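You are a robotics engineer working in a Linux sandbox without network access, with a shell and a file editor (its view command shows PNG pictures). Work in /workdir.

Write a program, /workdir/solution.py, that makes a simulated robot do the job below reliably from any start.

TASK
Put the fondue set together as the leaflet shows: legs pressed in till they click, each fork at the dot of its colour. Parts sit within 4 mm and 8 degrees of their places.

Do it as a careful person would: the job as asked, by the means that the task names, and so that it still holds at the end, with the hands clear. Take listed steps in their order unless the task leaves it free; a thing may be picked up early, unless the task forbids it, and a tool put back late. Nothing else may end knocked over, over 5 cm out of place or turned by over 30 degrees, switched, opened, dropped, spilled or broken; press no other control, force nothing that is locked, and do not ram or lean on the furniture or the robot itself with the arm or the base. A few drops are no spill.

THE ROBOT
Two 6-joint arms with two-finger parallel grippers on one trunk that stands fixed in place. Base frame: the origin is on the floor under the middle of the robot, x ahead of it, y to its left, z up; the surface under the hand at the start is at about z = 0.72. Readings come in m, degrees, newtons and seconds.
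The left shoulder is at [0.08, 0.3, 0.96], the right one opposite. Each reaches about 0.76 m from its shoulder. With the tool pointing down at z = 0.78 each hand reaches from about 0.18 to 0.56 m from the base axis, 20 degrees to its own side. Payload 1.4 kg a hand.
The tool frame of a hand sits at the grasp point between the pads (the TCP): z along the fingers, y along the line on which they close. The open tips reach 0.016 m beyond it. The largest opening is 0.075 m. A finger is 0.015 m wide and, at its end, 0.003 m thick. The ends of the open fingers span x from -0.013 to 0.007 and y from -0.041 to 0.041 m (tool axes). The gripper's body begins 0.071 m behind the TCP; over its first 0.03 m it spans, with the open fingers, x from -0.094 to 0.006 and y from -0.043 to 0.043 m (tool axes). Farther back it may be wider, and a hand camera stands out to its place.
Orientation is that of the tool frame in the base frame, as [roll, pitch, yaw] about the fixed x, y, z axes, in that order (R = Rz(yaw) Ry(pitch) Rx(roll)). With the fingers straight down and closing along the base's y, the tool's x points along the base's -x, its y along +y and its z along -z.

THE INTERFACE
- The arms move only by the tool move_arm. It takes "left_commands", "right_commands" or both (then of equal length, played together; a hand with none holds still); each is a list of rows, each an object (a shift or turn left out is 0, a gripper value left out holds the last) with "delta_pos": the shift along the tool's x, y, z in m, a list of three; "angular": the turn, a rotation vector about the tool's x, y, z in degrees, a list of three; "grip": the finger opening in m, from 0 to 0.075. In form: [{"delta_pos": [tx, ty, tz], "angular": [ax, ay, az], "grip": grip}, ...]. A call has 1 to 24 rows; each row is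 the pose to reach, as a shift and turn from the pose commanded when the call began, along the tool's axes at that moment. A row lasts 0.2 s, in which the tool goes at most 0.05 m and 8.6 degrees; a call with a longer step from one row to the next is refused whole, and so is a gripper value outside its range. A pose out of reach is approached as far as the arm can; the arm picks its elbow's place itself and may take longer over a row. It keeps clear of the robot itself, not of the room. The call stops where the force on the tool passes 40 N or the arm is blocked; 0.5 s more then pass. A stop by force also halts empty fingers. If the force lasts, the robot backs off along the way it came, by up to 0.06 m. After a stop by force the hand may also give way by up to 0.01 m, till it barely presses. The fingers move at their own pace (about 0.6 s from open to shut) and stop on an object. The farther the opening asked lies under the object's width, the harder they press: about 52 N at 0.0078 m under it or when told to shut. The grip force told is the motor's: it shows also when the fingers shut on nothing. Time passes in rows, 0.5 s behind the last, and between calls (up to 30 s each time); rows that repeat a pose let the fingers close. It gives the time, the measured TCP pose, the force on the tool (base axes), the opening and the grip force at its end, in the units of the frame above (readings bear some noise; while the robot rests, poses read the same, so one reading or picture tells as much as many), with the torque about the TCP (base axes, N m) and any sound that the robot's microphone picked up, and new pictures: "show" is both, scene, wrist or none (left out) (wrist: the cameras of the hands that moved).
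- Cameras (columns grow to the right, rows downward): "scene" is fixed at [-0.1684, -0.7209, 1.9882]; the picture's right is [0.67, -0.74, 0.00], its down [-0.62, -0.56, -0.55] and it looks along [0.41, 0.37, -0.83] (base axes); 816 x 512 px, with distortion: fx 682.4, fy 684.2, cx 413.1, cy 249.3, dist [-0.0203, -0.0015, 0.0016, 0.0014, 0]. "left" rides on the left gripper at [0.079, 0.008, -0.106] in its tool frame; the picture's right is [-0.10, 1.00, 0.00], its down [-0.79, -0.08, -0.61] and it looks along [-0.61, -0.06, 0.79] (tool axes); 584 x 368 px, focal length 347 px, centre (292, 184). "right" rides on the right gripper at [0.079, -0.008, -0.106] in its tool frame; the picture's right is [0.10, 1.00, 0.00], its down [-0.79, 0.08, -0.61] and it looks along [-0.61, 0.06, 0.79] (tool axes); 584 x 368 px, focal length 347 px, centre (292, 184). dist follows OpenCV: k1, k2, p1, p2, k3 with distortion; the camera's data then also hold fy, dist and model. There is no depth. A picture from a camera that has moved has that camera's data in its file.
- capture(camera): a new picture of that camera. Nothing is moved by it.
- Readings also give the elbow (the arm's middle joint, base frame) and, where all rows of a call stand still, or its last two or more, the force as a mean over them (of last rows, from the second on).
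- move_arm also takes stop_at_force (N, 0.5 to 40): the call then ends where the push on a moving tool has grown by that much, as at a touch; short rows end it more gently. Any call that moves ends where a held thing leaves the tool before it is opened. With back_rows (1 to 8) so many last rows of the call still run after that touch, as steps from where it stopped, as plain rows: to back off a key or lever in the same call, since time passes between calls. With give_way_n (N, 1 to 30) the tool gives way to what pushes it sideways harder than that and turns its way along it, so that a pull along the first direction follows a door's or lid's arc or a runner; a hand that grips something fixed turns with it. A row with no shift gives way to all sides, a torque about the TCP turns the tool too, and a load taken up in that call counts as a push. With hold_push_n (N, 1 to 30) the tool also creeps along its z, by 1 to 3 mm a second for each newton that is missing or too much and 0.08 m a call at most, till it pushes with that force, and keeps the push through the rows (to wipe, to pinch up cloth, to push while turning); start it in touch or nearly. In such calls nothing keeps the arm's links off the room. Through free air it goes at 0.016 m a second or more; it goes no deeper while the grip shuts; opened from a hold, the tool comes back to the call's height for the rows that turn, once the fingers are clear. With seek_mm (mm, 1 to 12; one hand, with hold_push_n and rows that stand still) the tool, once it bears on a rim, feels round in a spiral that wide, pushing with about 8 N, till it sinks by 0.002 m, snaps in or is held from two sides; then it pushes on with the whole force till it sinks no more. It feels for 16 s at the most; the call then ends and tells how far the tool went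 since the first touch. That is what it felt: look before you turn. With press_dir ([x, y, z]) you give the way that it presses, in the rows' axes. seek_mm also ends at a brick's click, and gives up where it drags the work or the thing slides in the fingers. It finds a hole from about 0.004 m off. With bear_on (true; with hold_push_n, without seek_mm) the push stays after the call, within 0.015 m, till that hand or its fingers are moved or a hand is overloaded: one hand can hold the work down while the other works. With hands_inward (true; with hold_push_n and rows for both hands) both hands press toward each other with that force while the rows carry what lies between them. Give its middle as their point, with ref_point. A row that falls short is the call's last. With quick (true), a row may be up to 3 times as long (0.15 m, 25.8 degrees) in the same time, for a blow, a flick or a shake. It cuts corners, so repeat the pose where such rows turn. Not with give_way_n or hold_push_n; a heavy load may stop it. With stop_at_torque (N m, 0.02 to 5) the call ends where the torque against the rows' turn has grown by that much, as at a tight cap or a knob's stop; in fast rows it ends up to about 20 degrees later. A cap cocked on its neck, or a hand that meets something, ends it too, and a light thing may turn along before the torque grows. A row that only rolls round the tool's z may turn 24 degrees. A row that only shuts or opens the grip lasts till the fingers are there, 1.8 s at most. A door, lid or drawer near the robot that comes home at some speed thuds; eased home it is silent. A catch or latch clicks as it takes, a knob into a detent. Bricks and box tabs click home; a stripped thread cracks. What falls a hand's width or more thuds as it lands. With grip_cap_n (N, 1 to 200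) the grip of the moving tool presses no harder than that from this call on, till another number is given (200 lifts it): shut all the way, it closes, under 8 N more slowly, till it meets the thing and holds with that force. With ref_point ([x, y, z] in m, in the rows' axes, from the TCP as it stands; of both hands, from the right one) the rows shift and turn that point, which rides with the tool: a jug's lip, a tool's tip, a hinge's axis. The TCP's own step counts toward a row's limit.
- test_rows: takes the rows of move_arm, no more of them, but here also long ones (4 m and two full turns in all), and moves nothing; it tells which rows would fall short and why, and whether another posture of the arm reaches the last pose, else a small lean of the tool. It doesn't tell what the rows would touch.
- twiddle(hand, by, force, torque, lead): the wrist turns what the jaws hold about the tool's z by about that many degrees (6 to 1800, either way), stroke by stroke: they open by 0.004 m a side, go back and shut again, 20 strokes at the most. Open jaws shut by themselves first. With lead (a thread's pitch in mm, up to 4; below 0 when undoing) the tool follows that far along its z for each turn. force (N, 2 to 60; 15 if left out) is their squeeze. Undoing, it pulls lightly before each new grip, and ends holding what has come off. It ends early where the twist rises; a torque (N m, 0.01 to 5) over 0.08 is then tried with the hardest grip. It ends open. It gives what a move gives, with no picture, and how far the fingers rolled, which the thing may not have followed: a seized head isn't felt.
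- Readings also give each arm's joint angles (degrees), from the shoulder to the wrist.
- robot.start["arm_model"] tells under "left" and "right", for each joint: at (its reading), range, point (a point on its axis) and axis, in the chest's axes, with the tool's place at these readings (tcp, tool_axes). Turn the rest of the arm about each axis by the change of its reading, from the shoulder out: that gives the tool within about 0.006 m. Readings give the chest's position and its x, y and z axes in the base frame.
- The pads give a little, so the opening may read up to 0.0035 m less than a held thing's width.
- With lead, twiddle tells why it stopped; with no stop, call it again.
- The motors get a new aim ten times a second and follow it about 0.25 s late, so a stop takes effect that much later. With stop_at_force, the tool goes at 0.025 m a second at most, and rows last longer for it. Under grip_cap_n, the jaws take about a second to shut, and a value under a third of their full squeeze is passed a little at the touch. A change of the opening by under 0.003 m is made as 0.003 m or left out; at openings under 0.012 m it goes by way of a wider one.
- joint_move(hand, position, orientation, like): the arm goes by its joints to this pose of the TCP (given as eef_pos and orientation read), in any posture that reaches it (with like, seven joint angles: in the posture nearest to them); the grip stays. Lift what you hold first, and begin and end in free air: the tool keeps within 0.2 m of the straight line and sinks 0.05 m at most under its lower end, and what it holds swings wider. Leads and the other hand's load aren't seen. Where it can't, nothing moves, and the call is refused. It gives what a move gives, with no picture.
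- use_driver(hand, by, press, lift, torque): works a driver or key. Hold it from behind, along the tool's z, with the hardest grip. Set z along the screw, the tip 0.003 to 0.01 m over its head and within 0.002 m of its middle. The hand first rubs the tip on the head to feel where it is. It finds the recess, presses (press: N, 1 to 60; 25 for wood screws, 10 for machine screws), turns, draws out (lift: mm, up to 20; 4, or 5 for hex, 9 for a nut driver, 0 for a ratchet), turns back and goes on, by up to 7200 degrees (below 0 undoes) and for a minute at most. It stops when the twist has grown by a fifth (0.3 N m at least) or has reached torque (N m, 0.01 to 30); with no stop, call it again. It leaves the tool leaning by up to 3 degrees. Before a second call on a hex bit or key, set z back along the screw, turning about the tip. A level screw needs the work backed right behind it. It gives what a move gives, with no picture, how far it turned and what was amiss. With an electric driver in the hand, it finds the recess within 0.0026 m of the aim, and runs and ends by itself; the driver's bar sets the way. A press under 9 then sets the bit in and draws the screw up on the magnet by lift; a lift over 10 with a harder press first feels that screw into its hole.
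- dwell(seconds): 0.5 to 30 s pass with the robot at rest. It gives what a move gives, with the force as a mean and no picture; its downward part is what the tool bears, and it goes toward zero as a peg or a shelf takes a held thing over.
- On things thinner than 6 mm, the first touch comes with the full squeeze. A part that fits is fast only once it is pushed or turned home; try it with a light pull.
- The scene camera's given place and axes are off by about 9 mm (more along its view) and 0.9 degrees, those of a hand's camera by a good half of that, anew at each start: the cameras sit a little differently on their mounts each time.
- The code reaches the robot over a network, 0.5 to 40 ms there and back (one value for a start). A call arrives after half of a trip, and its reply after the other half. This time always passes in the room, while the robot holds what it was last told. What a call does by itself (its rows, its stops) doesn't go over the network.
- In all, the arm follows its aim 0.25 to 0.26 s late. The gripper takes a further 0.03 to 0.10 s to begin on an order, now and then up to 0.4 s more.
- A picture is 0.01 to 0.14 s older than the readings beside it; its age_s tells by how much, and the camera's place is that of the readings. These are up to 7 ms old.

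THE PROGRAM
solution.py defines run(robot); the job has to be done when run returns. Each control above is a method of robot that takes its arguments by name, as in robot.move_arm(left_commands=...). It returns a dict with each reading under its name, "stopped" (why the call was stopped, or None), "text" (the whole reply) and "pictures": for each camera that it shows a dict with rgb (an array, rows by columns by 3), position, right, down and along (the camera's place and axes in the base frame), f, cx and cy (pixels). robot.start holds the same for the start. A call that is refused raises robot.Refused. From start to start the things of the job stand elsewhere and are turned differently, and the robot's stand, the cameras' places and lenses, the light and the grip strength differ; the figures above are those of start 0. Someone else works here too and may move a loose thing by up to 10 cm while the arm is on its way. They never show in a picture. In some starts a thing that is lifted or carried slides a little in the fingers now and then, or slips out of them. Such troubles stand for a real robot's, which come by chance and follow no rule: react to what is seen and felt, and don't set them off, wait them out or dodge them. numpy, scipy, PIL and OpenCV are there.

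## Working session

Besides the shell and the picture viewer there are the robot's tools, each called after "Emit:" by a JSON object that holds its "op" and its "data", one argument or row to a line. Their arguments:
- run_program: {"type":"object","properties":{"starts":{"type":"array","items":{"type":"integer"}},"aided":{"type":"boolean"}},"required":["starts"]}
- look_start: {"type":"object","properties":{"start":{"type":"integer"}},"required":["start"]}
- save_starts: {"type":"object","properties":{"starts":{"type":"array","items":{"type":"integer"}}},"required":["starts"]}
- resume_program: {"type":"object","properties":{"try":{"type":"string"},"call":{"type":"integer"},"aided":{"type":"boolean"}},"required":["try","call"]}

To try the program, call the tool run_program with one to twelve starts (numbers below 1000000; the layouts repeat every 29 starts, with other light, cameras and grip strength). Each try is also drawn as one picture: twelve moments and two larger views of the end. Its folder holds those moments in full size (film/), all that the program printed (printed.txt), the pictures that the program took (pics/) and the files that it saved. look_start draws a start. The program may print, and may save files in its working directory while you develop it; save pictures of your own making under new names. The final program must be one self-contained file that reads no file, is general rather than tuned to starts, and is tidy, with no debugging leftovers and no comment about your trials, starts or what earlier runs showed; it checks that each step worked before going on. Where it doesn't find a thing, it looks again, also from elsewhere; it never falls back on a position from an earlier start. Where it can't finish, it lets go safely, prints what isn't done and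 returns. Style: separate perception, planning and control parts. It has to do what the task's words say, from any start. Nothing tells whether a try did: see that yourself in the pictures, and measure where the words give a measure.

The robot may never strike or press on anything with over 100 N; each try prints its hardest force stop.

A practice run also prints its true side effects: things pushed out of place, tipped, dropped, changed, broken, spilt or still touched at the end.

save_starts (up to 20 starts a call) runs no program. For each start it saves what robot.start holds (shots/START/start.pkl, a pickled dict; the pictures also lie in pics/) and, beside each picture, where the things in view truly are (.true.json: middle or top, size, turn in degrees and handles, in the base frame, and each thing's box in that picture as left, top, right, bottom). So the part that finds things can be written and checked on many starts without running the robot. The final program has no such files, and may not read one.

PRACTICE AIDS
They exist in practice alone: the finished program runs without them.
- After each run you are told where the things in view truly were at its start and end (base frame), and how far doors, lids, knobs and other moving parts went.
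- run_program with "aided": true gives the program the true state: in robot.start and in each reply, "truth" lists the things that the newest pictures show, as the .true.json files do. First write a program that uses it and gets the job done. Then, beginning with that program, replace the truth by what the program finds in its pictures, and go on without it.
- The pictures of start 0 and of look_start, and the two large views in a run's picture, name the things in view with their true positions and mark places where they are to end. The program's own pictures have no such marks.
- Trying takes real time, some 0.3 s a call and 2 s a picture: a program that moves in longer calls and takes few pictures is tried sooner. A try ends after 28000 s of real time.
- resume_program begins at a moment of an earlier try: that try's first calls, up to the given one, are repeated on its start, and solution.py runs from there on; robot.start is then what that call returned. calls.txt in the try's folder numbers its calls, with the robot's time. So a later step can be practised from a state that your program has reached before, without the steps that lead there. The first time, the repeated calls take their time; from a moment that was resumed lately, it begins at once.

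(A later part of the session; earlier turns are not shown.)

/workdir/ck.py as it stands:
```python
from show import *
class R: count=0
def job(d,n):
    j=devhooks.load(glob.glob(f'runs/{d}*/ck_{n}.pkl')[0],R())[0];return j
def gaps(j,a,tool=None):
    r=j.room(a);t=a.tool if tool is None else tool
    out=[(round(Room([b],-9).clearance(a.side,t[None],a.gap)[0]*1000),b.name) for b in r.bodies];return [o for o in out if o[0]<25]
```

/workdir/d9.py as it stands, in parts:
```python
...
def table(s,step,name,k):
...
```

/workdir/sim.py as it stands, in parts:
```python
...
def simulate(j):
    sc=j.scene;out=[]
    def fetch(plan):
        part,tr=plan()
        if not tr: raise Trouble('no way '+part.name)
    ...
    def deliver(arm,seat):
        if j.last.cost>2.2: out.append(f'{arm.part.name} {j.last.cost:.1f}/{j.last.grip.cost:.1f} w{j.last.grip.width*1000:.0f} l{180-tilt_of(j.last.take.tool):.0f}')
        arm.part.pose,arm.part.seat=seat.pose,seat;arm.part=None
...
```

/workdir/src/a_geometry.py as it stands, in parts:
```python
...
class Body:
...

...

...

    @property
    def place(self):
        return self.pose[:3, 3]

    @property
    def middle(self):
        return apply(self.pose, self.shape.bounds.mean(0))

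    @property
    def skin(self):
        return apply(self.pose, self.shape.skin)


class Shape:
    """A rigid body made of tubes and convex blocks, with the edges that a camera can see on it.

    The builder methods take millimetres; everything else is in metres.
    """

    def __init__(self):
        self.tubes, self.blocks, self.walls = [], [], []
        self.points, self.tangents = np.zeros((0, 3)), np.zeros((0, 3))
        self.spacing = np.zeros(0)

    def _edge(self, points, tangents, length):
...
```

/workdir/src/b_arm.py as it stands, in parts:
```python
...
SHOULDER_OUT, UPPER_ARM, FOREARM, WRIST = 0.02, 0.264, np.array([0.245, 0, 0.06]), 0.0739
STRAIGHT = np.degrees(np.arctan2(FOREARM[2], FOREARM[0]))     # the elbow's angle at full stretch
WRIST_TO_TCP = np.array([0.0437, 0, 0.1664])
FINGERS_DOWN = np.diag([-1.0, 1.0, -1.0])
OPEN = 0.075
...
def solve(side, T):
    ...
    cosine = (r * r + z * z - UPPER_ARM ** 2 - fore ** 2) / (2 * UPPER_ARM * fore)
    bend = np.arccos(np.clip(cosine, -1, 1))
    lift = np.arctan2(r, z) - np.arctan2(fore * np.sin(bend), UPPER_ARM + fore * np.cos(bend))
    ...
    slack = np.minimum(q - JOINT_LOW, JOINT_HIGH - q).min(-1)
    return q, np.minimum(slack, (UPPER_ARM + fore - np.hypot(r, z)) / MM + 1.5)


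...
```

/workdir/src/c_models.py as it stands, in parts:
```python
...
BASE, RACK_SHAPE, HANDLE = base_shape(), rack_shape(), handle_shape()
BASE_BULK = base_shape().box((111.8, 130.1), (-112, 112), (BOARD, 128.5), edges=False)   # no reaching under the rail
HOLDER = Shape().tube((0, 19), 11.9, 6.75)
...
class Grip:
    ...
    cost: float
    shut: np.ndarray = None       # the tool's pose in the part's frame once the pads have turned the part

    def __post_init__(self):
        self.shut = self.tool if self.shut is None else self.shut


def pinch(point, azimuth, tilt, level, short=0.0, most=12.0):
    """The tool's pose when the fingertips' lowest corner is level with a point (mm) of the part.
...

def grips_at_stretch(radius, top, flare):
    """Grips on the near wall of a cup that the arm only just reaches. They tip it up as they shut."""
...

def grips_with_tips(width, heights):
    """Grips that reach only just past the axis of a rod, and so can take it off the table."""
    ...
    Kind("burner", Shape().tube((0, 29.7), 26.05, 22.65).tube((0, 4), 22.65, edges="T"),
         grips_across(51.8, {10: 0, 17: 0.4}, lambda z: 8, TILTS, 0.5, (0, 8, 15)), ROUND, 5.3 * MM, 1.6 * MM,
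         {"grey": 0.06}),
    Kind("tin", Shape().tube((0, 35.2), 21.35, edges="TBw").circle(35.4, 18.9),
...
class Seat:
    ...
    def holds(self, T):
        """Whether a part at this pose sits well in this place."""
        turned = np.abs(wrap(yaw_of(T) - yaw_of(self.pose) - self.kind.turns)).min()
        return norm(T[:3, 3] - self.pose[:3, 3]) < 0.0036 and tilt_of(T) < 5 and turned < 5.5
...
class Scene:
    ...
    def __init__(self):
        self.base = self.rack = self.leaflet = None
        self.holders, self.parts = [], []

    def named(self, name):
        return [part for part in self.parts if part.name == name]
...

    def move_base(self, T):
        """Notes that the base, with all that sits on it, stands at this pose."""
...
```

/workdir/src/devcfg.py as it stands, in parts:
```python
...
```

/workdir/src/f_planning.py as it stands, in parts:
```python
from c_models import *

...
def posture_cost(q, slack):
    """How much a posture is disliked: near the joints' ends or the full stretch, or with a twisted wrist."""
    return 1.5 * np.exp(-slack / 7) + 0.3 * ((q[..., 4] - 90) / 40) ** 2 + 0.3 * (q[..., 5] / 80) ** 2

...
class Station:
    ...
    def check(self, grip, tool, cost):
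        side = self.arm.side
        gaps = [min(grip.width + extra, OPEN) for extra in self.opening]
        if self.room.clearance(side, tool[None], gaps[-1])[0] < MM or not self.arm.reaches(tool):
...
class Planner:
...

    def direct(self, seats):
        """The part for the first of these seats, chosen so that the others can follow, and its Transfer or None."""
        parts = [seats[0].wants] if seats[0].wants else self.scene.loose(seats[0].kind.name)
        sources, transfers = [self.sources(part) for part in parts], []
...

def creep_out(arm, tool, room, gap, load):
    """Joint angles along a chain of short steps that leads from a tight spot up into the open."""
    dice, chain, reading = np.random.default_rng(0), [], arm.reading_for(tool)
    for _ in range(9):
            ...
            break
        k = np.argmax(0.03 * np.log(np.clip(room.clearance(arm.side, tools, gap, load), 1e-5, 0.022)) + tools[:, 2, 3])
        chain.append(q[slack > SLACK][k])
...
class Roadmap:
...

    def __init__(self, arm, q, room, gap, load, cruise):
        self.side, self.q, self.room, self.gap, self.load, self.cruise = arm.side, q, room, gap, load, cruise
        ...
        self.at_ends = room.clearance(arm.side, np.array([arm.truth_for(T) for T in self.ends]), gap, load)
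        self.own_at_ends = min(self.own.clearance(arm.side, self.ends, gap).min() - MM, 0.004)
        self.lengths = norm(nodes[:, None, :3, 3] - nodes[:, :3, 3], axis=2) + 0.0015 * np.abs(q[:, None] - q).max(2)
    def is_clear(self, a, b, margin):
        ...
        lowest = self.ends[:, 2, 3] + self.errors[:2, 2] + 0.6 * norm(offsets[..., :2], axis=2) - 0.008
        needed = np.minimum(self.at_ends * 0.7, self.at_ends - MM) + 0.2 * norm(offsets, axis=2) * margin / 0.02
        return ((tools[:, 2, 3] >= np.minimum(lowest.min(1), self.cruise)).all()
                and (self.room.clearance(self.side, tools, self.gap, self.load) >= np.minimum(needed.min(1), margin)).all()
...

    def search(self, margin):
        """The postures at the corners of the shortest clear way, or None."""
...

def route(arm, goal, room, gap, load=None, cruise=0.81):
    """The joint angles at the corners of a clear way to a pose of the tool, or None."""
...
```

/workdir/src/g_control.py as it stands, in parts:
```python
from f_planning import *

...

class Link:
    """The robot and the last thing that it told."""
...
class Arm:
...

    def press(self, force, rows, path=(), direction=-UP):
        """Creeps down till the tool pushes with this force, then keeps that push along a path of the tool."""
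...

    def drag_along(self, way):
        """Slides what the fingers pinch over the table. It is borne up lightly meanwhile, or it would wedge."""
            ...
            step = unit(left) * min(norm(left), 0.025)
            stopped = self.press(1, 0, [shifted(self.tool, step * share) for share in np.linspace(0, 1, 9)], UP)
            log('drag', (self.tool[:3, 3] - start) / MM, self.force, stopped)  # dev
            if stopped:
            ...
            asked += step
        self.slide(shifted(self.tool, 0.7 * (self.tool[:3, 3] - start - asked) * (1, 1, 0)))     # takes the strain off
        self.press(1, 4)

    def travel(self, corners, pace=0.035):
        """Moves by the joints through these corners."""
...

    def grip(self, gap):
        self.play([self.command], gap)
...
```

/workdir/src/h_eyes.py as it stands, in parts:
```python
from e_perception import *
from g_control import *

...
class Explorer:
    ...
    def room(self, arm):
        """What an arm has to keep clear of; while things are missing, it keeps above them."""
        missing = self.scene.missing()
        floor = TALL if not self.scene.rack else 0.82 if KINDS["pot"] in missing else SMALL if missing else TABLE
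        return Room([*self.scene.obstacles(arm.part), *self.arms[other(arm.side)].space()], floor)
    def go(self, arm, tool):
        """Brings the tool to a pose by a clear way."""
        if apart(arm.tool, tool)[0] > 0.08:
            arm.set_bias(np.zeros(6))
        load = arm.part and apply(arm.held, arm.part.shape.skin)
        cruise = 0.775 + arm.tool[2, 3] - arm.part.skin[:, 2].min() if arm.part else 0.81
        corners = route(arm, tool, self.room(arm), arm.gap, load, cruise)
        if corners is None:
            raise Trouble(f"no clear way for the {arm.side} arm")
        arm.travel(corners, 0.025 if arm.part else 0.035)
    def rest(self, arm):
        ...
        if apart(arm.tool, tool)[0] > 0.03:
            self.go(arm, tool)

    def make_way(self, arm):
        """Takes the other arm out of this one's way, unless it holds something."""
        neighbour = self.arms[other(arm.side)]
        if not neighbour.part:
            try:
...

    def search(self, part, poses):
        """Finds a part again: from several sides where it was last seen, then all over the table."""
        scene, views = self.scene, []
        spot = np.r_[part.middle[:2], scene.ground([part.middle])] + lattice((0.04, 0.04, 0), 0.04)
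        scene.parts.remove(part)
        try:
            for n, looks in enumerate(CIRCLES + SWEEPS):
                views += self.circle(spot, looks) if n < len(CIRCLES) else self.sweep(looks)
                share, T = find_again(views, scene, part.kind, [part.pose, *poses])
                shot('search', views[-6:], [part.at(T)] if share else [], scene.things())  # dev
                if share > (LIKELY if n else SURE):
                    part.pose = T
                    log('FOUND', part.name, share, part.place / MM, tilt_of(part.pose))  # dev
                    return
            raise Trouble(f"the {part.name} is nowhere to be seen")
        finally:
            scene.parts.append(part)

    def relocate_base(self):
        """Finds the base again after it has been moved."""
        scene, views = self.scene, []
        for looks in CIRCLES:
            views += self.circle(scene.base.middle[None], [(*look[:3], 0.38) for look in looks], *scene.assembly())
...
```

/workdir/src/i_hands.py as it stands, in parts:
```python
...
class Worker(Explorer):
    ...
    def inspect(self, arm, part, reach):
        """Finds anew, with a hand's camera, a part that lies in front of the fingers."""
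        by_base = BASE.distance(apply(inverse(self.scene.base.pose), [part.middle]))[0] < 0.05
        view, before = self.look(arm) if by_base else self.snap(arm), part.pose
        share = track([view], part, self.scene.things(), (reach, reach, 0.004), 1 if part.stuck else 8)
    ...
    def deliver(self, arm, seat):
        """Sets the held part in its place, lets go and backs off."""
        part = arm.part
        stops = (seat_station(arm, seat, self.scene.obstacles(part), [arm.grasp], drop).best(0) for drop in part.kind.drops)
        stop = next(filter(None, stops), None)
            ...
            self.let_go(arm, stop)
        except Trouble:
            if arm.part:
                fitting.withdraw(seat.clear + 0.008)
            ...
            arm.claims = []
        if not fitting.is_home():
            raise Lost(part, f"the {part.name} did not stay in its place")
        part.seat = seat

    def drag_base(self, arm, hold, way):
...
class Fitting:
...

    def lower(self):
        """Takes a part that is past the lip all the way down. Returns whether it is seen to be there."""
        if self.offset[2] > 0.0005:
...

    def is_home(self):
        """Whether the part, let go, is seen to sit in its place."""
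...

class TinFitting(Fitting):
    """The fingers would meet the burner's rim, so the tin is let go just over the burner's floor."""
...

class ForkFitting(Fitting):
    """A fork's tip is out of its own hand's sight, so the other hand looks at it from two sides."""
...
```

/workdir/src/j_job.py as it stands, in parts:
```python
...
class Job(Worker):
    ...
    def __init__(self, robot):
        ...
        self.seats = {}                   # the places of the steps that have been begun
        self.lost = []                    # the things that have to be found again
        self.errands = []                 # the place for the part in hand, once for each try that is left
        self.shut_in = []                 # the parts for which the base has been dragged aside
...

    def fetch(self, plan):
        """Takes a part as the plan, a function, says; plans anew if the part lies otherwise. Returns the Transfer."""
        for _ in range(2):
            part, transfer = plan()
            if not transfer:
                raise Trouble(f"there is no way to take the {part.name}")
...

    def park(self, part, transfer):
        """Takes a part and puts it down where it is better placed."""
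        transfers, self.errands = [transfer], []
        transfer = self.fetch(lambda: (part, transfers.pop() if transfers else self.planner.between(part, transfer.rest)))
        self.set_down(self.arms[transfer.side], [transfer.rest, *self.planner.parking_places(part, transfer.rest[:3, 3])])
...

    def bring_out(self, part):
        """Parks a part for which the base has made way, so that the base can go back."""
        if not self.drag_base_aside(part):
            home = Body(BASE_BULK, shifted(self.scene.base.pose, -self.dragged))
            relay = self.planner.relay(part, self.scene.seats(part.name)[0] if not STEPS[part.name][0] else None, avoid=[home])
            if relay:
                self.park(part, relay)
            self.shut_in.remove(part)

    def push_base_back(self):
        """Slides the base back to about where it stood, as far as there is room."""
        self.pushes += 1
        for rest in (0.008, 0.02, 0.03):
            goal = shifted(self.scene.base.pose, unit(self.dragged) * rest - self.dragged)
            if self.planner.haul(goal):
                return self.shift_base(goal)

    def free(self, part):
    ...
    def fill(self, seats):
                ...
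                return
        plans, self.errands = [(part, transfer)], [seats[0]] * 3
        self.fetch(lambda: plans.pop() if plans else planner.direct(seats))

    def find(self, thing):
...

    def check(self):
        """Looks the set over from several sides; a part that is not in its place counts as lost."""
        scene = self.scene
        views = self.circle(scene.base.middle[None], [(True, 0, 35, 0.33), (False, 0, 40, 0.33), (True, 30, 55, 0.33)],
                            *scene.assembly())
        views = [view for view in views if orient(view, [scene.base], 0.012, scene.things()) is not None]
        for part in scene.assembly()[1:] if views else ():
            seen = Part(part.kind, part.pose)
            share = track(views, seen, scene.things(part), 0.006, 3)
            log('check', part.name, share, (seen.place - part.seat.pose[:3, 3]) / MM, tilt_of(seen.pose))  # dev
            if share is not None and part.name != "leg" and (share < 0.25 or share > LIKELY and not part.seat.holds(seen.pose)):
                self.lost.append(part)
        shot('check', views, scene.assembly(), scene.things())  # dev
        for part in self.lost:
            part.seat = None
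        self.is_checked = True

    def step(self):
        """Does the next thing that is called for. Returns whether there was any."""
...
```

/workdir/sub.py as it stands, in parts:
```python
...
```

View /workdir/v/a.png

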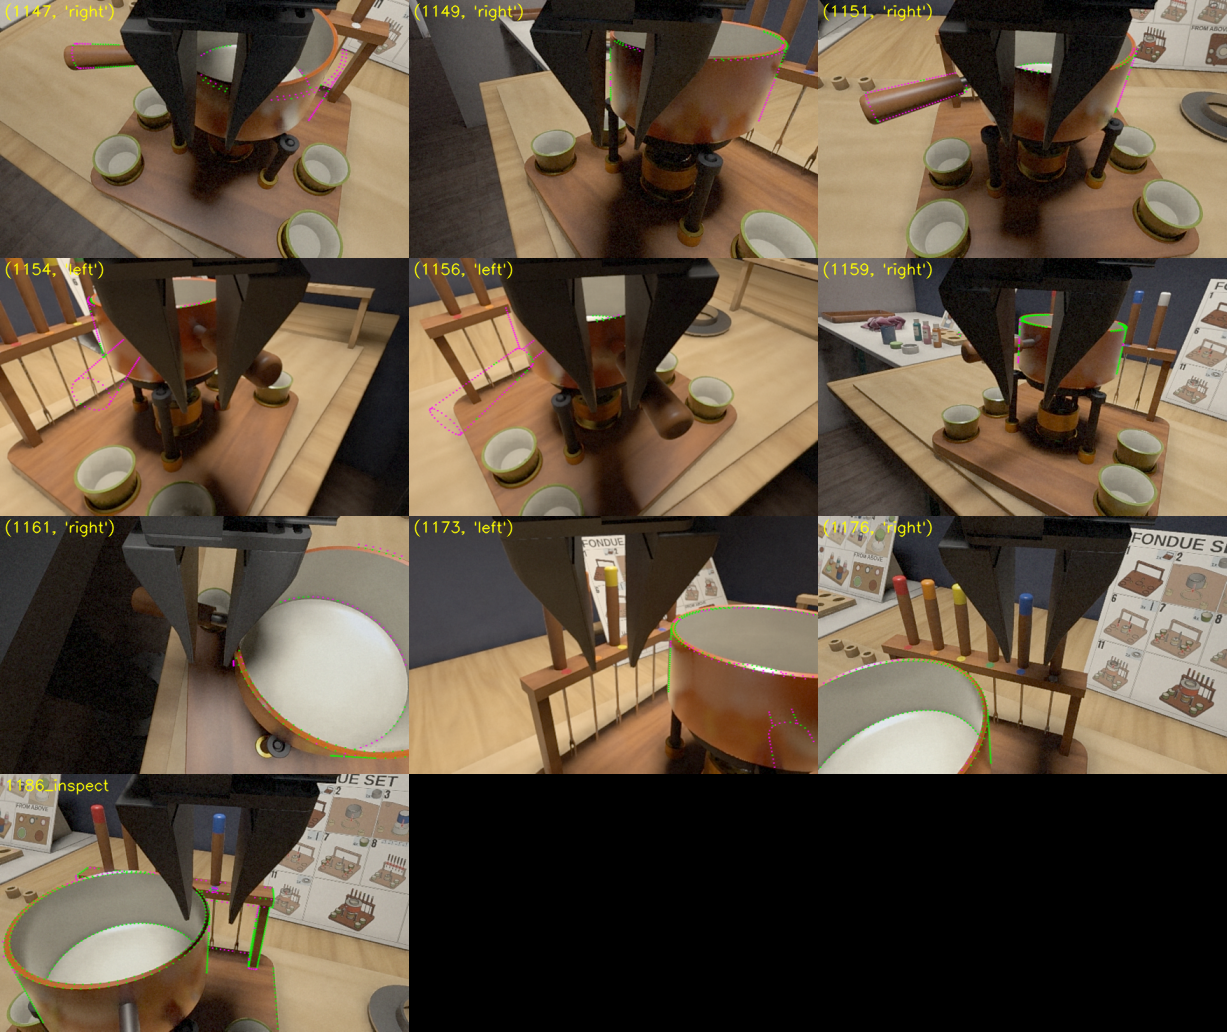

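```bash
cd /workdir && cp -r src /tmp/src_026 && python3 - <<'E'
from sub import *
# --- reach limit
sub('b_arm','''STRAIGHT = np.degrees(np.arctan2(FOREARM[2], FOREARM[0]))     # the elbow's angle at full stretch
''','''STRAIGHT = np.degrees(np.arctan2(FOREARM[2], FOREARM[0]))     # the elbow's angle at full stretch
LEAST_BEND = 13.0         # with a straighter elbow the arm no longer follows its commands
''')
sub('b_arm','bend = np.arccos(np.clip(cosine, -1, 1))','bend = np.arccos(np.clip(cosine, -1, np.cos(np.radians(LEAST_BEND))))')
sub('b_arm','/ MM + 1.5)','/ MM - 2)')
sub('f_planning','''    return 1.5 * np.exp(-slack / 7) + 0.3 * ((q[..., 4] - 90) / 40) ** 2 + 0.3 * (q[..., 5] / 80) ** 2''',
'''    stretch = 1.5 * np.exp((STRAIGHT + LEAST_BEND - q[..., 2]) / 4)
    return 1.5 * np.exp(-slack / 7) + stretch + 0.3 * ((q[..., 4] - 90) / 40) ** 2 + 0.3 * (q[..., 5] / 80) ** 2''')
# --- wall pinch: deeper, and for the burner too
sub('c_models','''    shut: np.ndarray = None       # the tool's pose in the part's frame once the pads have turned the part

    def __post_init__(self):
        self.shut = self.tool if self.shut is None else self.shut
''','''    shut: np.ndarray = None       # the tool's pose in the part's frame once the pads have turned the part
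    span: float = None            # what the open fingers have to pass before that

    def __post_init__(self):
        if self.shut is None:
            self.shut, self.span = self.tool, self.width
''')
between('c_models','def grips_at_stretch','def grips_with_tips','''def grips_at_stretch(radius, top, flare, deep=15.0):
    """Grips on the near wall of a vessel that the arm only just reaches. They tip it up as they shut."""
    def tool(lean, roll):
        R = attitude(0, lean, roll)
        return pose(R, ((-radius, 0, top) - R @ (-4, 0, 15.6 - deep) - rot_y(-lean)[:, 0] * span(lean) / 2) * MM)

    def span(lean):
        return deep * np.tan(np.radians(lean - flare))

    return [Grip(tool(flare + lean, roll), 5 * MM, 0.06 * lean + 0.1, tool(flare, roll), span(flare + lean) * MM)
            for lean, roll in product((30, 35, 40, 45, 50, 55), (90, -90))]


''')
sub('c_models','''TILTS, 0.5, (0, 8, 15)), ROUND, 5.3 * MM, 1.6 * MM,
         {"grey": 0.06}),''','''TILTS, 0.5, (0, 8, 15)) + grips_at_stretch(24.4, 29.7, 0),
         ROUND, 5.3 * MM, 1.6 * MM, {"grey": 0.06}),''')
sub('f_planning','gaps = [min(grip.width + extra, OPEN) for extra in self.opening]','gaps = [min(grip.span + extra, OPEN) for extra in self.opening]')
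sub('c_models','BASE_BULK = base_shape().box((111.8, 130.1), (-112, 112), (BOARD, 128.5), edges=False)   # no','BASE_BULK = base_shape().box((106.5, 134.7), (-125, 125), (BOARD, 128.5), edges=False)   # no')
E
cat > t3.py <<'E'
from ck import *
import time
j=job('026_start115',510);sc=j.scene
for k in j.planner.tried: pass
j.planner.tried=[]
sc.move_base(pose(rot_z(-1.86),(.4035,-.0517,MAT)))
part=j.shut_in[0];print(part.place,tilt_of(part.pose),j.dragged)
t=time.time();print('effort',j.planner.effort(part),time.time()-t)
seats=j.open_seats();p,tr=j.planner.direct(seats);print(tr and (tr.cost,tr.side,tr.grip.width,180-tilt_of(tr.take.tool)))
home = Body(BASE_BULK, shifted(sc.base.pose, -j.dragged))
P=j.planner.parking_places(part,(part.middle+sc.base.place)/2,[home]);print([T[:3,3] for T in P])
for T in P:
    tr=j.planner.between(part,T);print(tr and (tr.cost,tr.side,tr.grip.width,180-tilt_of(tr.take.tool)))
E
python3 t3.py
```

```text
[ 0.68 -0.09  0.73] 16.843296333424725 [-0.05  0.    0.  ]
effort 1.1806882239382548 0.21352934837341309
(np.float64(1.2158765202424948), 'right', 0.053, np.float64(46.73960759222376))
[array([0.55, 0.19, 0.73]), array([0.46, 0.19, 0.73]), array([0.52, 0.28, 0.73]), array([ 0.46, -0.29,  0.73]), array([0.37, 0.16, 0.73]), array([ 0.61, -0.26,  0.73]), array([ 0.37, -0.26,  0.73]), array([0.61, 0.13, 0.73])]
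(np.float64(1.953390071495442), 'right', 0.053, np.float64(46.73960759222376))
(np.float64(1.7209920213401881), 'right', 0.053, np.float64(43.82086341336051))
None
(np.float64(1.580216335790317), 'right', 0.053, np.float64(43.82086341336051))
(np.float64(1.5127964902514903), 'right', 0.053, np.float64(46.73960759222376))
(np.float64(1.5117504701662599), 'right', 0.053, np.float64(43.82086341336051))
(np.float64(1.8702353202829407), 'right', 0.053, np.float64(46.73960759222376))
(np.float64(7.309663614502634), 'right', 0.053, np.float64(40.91136368510968))
```

```bash
cd /workdir && python3 - <<'E'
from sub import *
# seats
between('c_models','        turned = np.abs(wrap(yaw_of(T)','\n\nSTEPS','''        offset, turned = T[:3, 3] - self.pose[:3, 3], np.abs(wrap(yaw_of(T) - yaw_of(self.pose) - self.kind.turns)).min()
        is_sunk = -0.006 < offset[2] < 0.0036 and norm(offset[:2]) + 1.5 * max(offset[2], 0) < 0.0065
        return is_sunk and tilt_of(T) < 5 and turned < 5.5
''')
sub('c_models','''"""Whether a part at this pose sits well in this place."""''','''"""Whether a part seen at this pose sits in this place. One that has missed it stands higher, or tilts."""''')
sub('c_models','''        self.holders, self.parts = [], []
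''','''        self.holders, self.parts = [], []
        self.lost = []            # the things that have to be found again
''')
# route
sub('f_planning','def creep_out(arm, tool, room, gap, load):','def creep_out(arm, reading, tool, room, load):')
sub('f_planning','dice, chain, reading = np.random.default_rng(0), [], arm.reading_for(tool)','dice, chain = np.random.default_rng(0), []')
sub('f_planning','room.clearance(arm.side, tools, gap, load), 1e-5, 0.022)','room.clearance(arm.side, tools, arm.gap, load), 1e-5, 0.022)')
between('f_planning','    def __init__(self, arm, q, room, gap, load, cruise):','        self.own_at_ends','''    def __init__(self, arm, q, tools, room, load, cruise):
        self.side, self.gap, self.q, self.room, self.load, self.cruise = arm.side, arm.gap, q, room, load, cruise
        nodes = forward(arm.side, q)[0]
        self.ends, self.own = nodes[:2], arm.own
        self.errors = np.array([step_between(node, tool) for node, tool in zip(nodes, tools)])
        self.at_ends = room.clearance(arm.side, tools[:2], arm.gap, load)
''')
sub('f_planning','self.own.clearance(arm.side, self.ends, gap).min()','self.own.clearance(arm.side, self.ends, arm.gap).min()')
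sub('f_planning','''        needed = np.minimum(self.at_ends * 0.7, self.at_ends - MM) + 0.2 * norm(offsets, axis=2) * margin / 0.02
''','''        least, gone = np.minimum(self.at_ends * 0.7, self.at_ends - MM), norm(offsets, axis=2)
        needed = np.maximum(least + 10 * margin * gone, np.minimum(least + 0.3 * gone, MM))
''')
between('f_planning','def route(','\n\nSIGHT','''def route(arm, start, goal, room, load=None, cruise=0.81):
    """The joint angles at the corners of a clear way from the tool's pose to another, or None."""
    ends = np.array([arm.reading, arm.reading_for(goal)])
    q = np.vstack([solve(arm.side, ends)[0], detours(arm.side, *ends)])
    for margin, is_tight in ((0.02, False), (0.014, True), (0.009, False), (0.005, False)):
        if is_tight:
            q = np.vstack([q, *(creep_out(arm, reading, tool, room, load) for reading, tool in zip(ends, (start, goal)))])
        tools = np.array([start, *(arm.truth_for(T) for T in forward(arm.side, q[1:])[0])])
        clearances = room.clearance(arm.side, tools, arm.gap, load)
        free = clearances >= min(0.7 * clearances[:2].min(), clearances[:2].min() - MM, margin)
        corners = Roadmap(arm, q[free], tools[free], room, load, cruise).search(margin)
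        if corners is not None:
            return corners
    return None
''')
sub('f_planning','''    def direct(self, seats):''','''    def direct(self, seats, part=None):''')
sub('f_planning','''        parts = [seats[0].wants] if seats[0].wants else self.scene.loose(seats[0].kind.name)''','''        parts = [seats[0].wants or part] if seats[0].wants or part else self.scene.loose(seats[0].kind.name)''')
# arm
between('g_control','    def press(','    def drag_along','''    def press(self, force, rows, path=(), direction=-UP, **options):
        """Creeps down till the tool pushes with this force, then keeps that push along a path of the tool."""
        steps = [self.command @ inverse(self.reading_for(path[0])) @ self.reading_for(tool) for tool in path]
        return self.play([self.command] * rows + steps, hold_push_n=force, press_dir=(direction @ self.tool[:3, :3]).tolist(), **options)

''')
sub('g_control','''            stopped = self.press(1, 0, [shifted(self.tool, step * share) for share in np.linspace(0, 1, 9)], UP)
''','''            sink = UP * max(self.tool[2, 3] - start[2] - 0.002, 0)
            stopped = self.press(1, 0, [shifted(self.tool, (step - sink) * share) for share in np.linspace(0, 1, 9)], UP)
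''')
sub('g_control','''        self.slide(shifted(self.tool, 0.7 * (self.tool[:3, 3] - start - asked) * (1, 1, 0)))     # takes the strain off
        self.press(1, 4)
''','''        self.slide(shifted(self.tool, (self.tool[:3, 3] - start - asked) * (0.7, 0.7, -1)))     # takes the strain off
''')
between('g_control','    def travel(','    def grip(','''    def swing(self, q, pace):
        """Moves by the joints to these angles, so many metres a row. Returns why it stopped short, or None."""
        start = solve(self.side, self.command)[0]
        path = forward(self.side, np.linspace(start, q, 25))[0]
        rows = max(max(distance / pace, angle / (pace * 190)) for distance, angle in map(apart, path, path[1:])) * 24
        shares = eased(max(rows, np.abs(q - start).max() / 8))[:, None]
        return self.play(list(forward(self.side, start + (q - start) * shares)[0]))

    def travel(self, corners, pace=0.035):
        """Moves by the joints through these corners. If it meets something, it goes back to the last one."""
        for last, corner in zip(corners, corners[1:]):
            stopped = self.swing(corner, pace)
            if stopped:
                self.swing(last, pace / 2)
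                raise Bumped(f"the {self.side} arm stopped on its way: {stopped}")

''')
sub('g_control','''class Link:''','''class Bumped(Trouble):
    """An arm has met something that it did not expect."""


class Link:''')
# eyes
sub('h_eyes','''        missing = self.scene.missing()
''','''        missing = self.scene.missing() + [part.kind for part in self.scene.parts if part in self.scene.lost]
''')
sub('h_eyes','''        if apart(arm.tool, tool)[0] > 0.08:
            arm.set_bias(np.zeros(6))''','''        start = arm.tool
        if apart(start, tool)[0] > 0.08:
            arm.set_bias(np.zeros(6))''')
sub('h_eyes','route(arm, tool, self.room(arm), arm.gap, load, cruise)','route(arm, start, tool, self.room(arm), load, cruise)')
sub('h_eyes','''            try:
                self.go(arm, tool)
                return True
            except Trouble:
                continue
''','''            with suppress(NoWay):
                self.go(arm, tool)
                return True
''')
sub('h_eyes','''raise Trouble(f"no clear way''','''raise NoWay(f"no clear way''')
sub('h_eyes','''            except Trouble:
                self.rest(arm)''','''            except NoWay:
                self.rest(arm)''')
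sub('g_control','''class Bumped(Trouble):''','''class NoWay(Trouble):
    """No clear way leads to where an arm is to go."""


class Bumped(Trouble):''')
between('h_eyes','    def search(','    def relocate_base','''    def search(self, part, poses):
        """Finds a part again: from several sides where it was last seen, then all over the table."""
        scene, views = self.scene, []
        rest = copy(scene)
        rest.parts = [known for known in scene.parts if known is not part]
        spot = np.r_[part.middle[:2], scene.ground([part.middle])] + lattice((0.04, 0.04, 0), 0.04)
        if scene.is_on_base(part):
            spot = np.vstack([spot, part.skin[::len(part.skin) // 9]])
        for n, looks in enumerate(CIRCLES + SWEEPS):
            for view in self.circle(spot, looks, part) if n < len(CIRCLES) else self.sweep(looks):
                if scene.is_on_base(part):
                    orient(view, [scene.base], 0.012, scene.things())
                views.append(view)
            share, T = find_again(views, rest, part.kind, [part.pose, *poses])
            shot('search', views[-6:], [part.at(T)] if share else [], rest.things())  # dev
            if share > (LIKELY if n else SURE):
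                part.pose = T
                log('FOUND', part.name, share, part.place / MM, tilt_of(part.pose))  # dev
                return
        raise Trouble(f"the {part.name} is nowhere to be seen")

''')
sub('c_models','''    def move_base(self, T):''','''    def is_on_base(self, part):
        """Whether a part is on the base, over it or close by."""
        return (np.abs(apply(inverse(self.base.pose), part.middle)[:2]) < BASE.bounds[1, :2] + 0.04).all()

    def move_base(self, T):''')
sub('i_hands','''        by_base = BASE.distance(apply(inverse(self.scene.base.pose), [part.middle]))[0] < 0.05
        view, before = self.look(arm) if by_base else self.snap(arm), part.pose''','''        view, before = self.look(arm) if self.scene.is_on_base(part) else self.snap(arm), part.pose''')
# deliver
sub('i_hands','''        part = arm.part
        stops = (seat_station''','''        part = seat.wants = arm.part
        stops = (seat_station''')
sub('i_hands','''        if not fitting.is_home():
            raise Lost(part, f"the {part.name} did not stay in its place")
        part.seat = seat
''','''        fitting.confirm()
''')
between('i_hands','    def is_home(self):','class TinFitting','''    def confirm(self):
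        """Looks whether the part, let go, sits in its place; in doubt, from another side too."""
        part, scene, left_at = self.part, self.worker.scene, self.part.pose
        scene.lost.append(part)
        views = self.views()
        for is_last in (False, True):
            part.pose = self.seat.pose @ self.spin
            share = track(views, part, scene.things(), 0.006, 3, [left_at])
            log('PLACED', part.name, share, self.offset / MM, 'tilt', tilt_of(part.pose), 'yaw', wrap(yaw_of(part.pose) - yaw_of(self.seat.pose)))  # dev
            shot('placed', views, [part, scene.base, *self.bearers], scene.things())  # dev
            if share is None or share > SEEN and self.seat.holds(part.pose):
                scene.lost.remove(part)
                part.seat = self.seat
                return
            if is_last or not self.watch(45 * SIGN[self.eye.side]):
                raise Trouble(f"the {part.name} did not stay in its place")
            views.append(self.worker.look(self.eye))


''')
between('i_hands','''    def lower(self):
        self.arm.press(4, 6 + max(0''','class ForkFitting','''    @property
    def has_clicked(self):
        return self.worker.link.clicks > self.clicks

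    def lower(self):
        """Presses the leg home. A leaning hand is pushed aside by that and would jam the leg, so it gives way."""
        self.arm.press(4, 6 + max(0, int(self.offset[2] / 0.0016)))
        if self.offset[2] > 0.006 and not self.has_clicked:
            return False
        for force, gives_way in ((26, tilt_of(self.arm.tool) < 147), (29, True)):
            if not self.has_clicked:
                self.arm.press(force, 10, **({"give_way_n": 2} if gives_way else {}))
                log('clicked', force, gives_way, self.offset / MM, 'tilt', tilt_of(self.part.pose), self.arm.force, re.findall('heard.*', self.arm.link.reply['text']))  # dev
        return True

    def confirm(self):
        """A leg that has not clicked is left standing in its socket, to be gripped anew."""
        self.part.pose = self.seat.pose
        if not self.has_clicked:
            raise Trouble("the leg did not click")
        self.part.seat = self.seat


''')
# job
s=open('src/j_job.py').read()
s=s.replace("        self.lost = []                    # the things that have to be found again\n","").replace('self.lost','self.scene.lost');open('src/j_job.py','w').write(s)
between('j_job','    def bring_out(','    def push_base_back','''    def bring_out(self, part):
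        """Takes up a part for which the base has made way, so that the base can go back; unless it is due, parks it."""
        if self.drag_base_aside(part):
            return
        seats = self.open_seats()
        is_due = seats[0].kind is part.kind and seats[0].wants in (None, part)
        transfer = is_due and self.planner.direct(seats, part)[1]
        if transfer:
            self.fetch_for(seats, part, transfer)
        else:
            home = Body(BASE_BULK, shifted(self.scene.base.pose, -self.dragged))
            relay = self.planner.relay(part, avoid=[home])
            if relay:
                self.park(part, relay)
        self.shut_in.remove(part)

''')
sub('j_job','''    def park(self, part, transfer):''','''    def fetch_for(self, seats, part, transfer):
        """Takes up a part for the first of these seats."""
        transfers, self.errands = [transfer], [seats[0]] * 3
        self.fetch(part, lambda: transfers.pop() if transfers else self.planner.direct(seats, part)[1])

    def park(self, part, transfer):''')
sub('j_job','''        plans, self.errands = [(part, transfer)], [seats[0]] * 3
        self.fetch(lambda: plans.pop() if plans else planner.direct(seats))
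''','''        self.fetch_for(seats, part, transfer)
''')
sub('j_job','def fetch(self, plan):','def fetch(self, part, plan):')
sub('j_job','            part, transfer = plan()\n','            transfer = plan()\n')
sub('j_job','transfer = self.fetch(lambda: (part, transfers.pop() if transfers else self.planner.between(part, transfer.rest)))','transfer = self.fetch(part, lambda: transfers.pop() if transfers else self.planner.between(part, transfer.rest))')
between('j_job','    def check(self):','    def step(','''    def check(self):
        """Looks the set over from several sides; a part that a hand may have knocked out of its place counts as lost."""
        scene = self.scene
        views = self.circle(scene.base.middle[None], [(True, 0, 35, 0.33), (False, 0, 40, 0.33), (True, 30, 55, 0.33)],
                            *scene.assembly())
        views = [view for view in views if orient(view, [scene.base], 0.012, scene.things()) is not None]
        for part in (part for name in ("cup", "fork", "pot", "guard") for part in scene.named(name) if views):
            seen, (as_left, length) = Part(part.kind, part.pose), support(views, part, scene.things())
            share = track(views, seen, scene.things(part), 0.006, 3)
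            log('check', part.name, share, as_left, length, (seen.place - part.seat.pose[:3, 3]) / MM, tilt_of(seen.pose))  # dev
            if share is not None and length > 30 and (share < 0.3 or share > as_left + 0.25 and not part.seat.holds(seen.pose)):
                scene.lost.append(part)
        shot('check', views, scene.assembly(), scene.things())  # dev
        for part in scene.lost:
            part.seat = None
        self.is_checked = True

''')
sub('j_job','''                if isinstance(trouble, Lost) and trouble.thing not in self.scene.lost:
                    self.scene.lost.append(trouble.thing)
''','''                doubted = trouble.thing if isinstance(trouble, Lost) else isinstance(trouble, Bumped) and self.scene.base
                if doubted and doubted not in self.scene.lost:
                    self.scene.lost.append(doubted)
''')
s=open('sim.py').read()
s=s.replace('''    def fetch(plan):
        part,tr=plan()''','''    def fetch(part,plan):
        tr=plan()''').replace("if j.last.cost>2.2:","if j.last.cost>2.2 or j.last.grip.width==.005:")
open('sim.py','w').write(s)
E
sed -n 1,30p src/a_geometry.py; (python3 sim.py 19 25 14 12 10 7 26 28 2 > s1.txt 2>&1 &  python3 sim.py 3 24 23 27 16 18 15 4 8 21 > s2.txt 2>&1; wait); cat s1.txt s2.txt
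```

```text
import re
from contextlib import suppress
from copy import copy
from dataclasses import dataclass, field
from functools import cached_property
from itertools import combinations, permutations, product

import cv2
import numpy as np
from scipy.optimize import linear_sum_assignment
from scipy.sparse.csgraph import dijkstra
from scipy.spatial import ConvexHull
from scipy.spatial.transform import Rotation

# =============================================================================
# Geometry: poses are 4x4 matrices, lengths are in metres, angles in degrees
# =============================================================================

from devhooks import log, shot, checkpoint  # dev
MM = 0.001
UP = np.array([0.0, 0.0, 1.0])


def turn(vector):
    """Rotation matrix of a rotation vector given in degrees."""
    return cv2.Rodrigues(np.radians(np.asarray(vector, float)))[0]


def turn_of(R):
    """Rotation vector, in degrees, of a rotation matrix."""
19 17s haul [-92.   0.] by [45. -3. 37.] 40 | haul [84.  0.] by [45. -3. 37.] 40 [-8.  0.  0.]
25 18s haul [-52.   0.] by [45. -3. 37.] 40 | haul [44.  0.] by [45. -3. 37.] 40 [-8.  0.  0.]
14 17s burner 3.2/1.5 w52 l54 [0. 0. 0.]
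12 22s  [0. 0. 0.]
10 19s haul [-45.  23.] by [45. -3. 37.] 40 | haul [ 38. -19.] by [45. -3. 37.] 40 [-7.  4.  0.]
7 18s  [0. 0. 0.]
26 20s haul [ 0. 40.] by [45. -3. 37.] 40 | burner 3.7/1.3 w52 l50 | haul [  0. -32.] by [45. -3. 37.] 40 [0. 8. 0.]
28 22s haul [-112.    0.] by [49.  6. 37.] 40 | park cup 2.2/1.3 w53 l44 [ 460. -300.] | haul [104.   0.] by [49.  6. 37.] 40 [-8.  0.  0.]
2 17s haul [-92.   0.] by [45. -3. 37.] 40 | haul [84.  0.] by [45. -3. 37.] 40 [-8.  0.  0.]
3 24s haul [-20.  20.] by [-55.  62.  38.] 25 | cover 4.3/2.1 w60 l54 | snuffer 2.4/1.9 w15 l8 [-20.  20.   0.]
24 19s haul [-71. -24.] by [49.  6. 37.] 40 | park cup 3.5/2.5 w5 l50 [520. 186.] | haul [64. 21.] by [49.  6. 37.] 40 [-8. -3.  0.]
23 14s cup 3.5/2.5 w5 l50 [0. 0. 0.]
27 20s  [0. 0. 0.]
16 25s haul [-24.  24.] by [-55.  57.  37.] 10 | park cup 0.6/0.4 w53 l33 [490. 134.] | cup 2.5/1.9 w5 l40 [-24.  24.   0.]
18 19s cup 2.4/1.2 w53 l57 [0. 0. 0.]
15 20s haul [-32.   0.] by [45. -3. 37.] 40 [-32.   0.   0.]
4 15s cup 2.2/1.2 w53 l57 [0. 0. 0.]
8 21s haul [-28.  28.] by [-55.  62.  38.] 25 | haul [ 23. -23.] by [-55.  62.  38.] 25 [-6.  6.  0.]
21 22s haul [-52.   0.] by [49.  6. 37.] 40 | park cup 0.8/0.5 w53 l50 [550. 148.] | haul [44.  0.] by [49.  6. 37.] 40 [-8.  0.  0.]
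```

```bash
cd /workdir && ls && wc -l src/* && cat src/devcfg.py && cat devsolution.py && cat build.py && cat src/head.txt
```

```text
__pycache__
build.py
ck.py
d2.py
d3.py
d4.py
d5.py
d6.py
d7.py
d8.py
d9.py
dev.py
devsolution.py
devworld.py
diag.py
fs.py
kin0.py
layouts.py
lg
mont.py
old
pics
runs
rw
s1.txt
s2.txt
shots
show.py
sim.py
solution.py
src
start0
sub.py
t1.py
t2.py
t3.py
t6.py
t8.py
t9.py
tip.py
tools.py
v
      0 src/__pycache__
    321 src/a_geometry.py
    248 src/b_arm.py
    335 src/c_models.py
    206 src/d_edges.py
      2 src/devcfg.py
     51 src/devhooks.py
    326 src/e_perception.py
    422 src/f_planning.py
    257 src/g_control.py
    188 src/h_eyes.py
      7 src/head.txt
    438 src/i_hands.py
    246 src/j_job.py
   3047 totalwc: src/__pycache__: Is a directory
```

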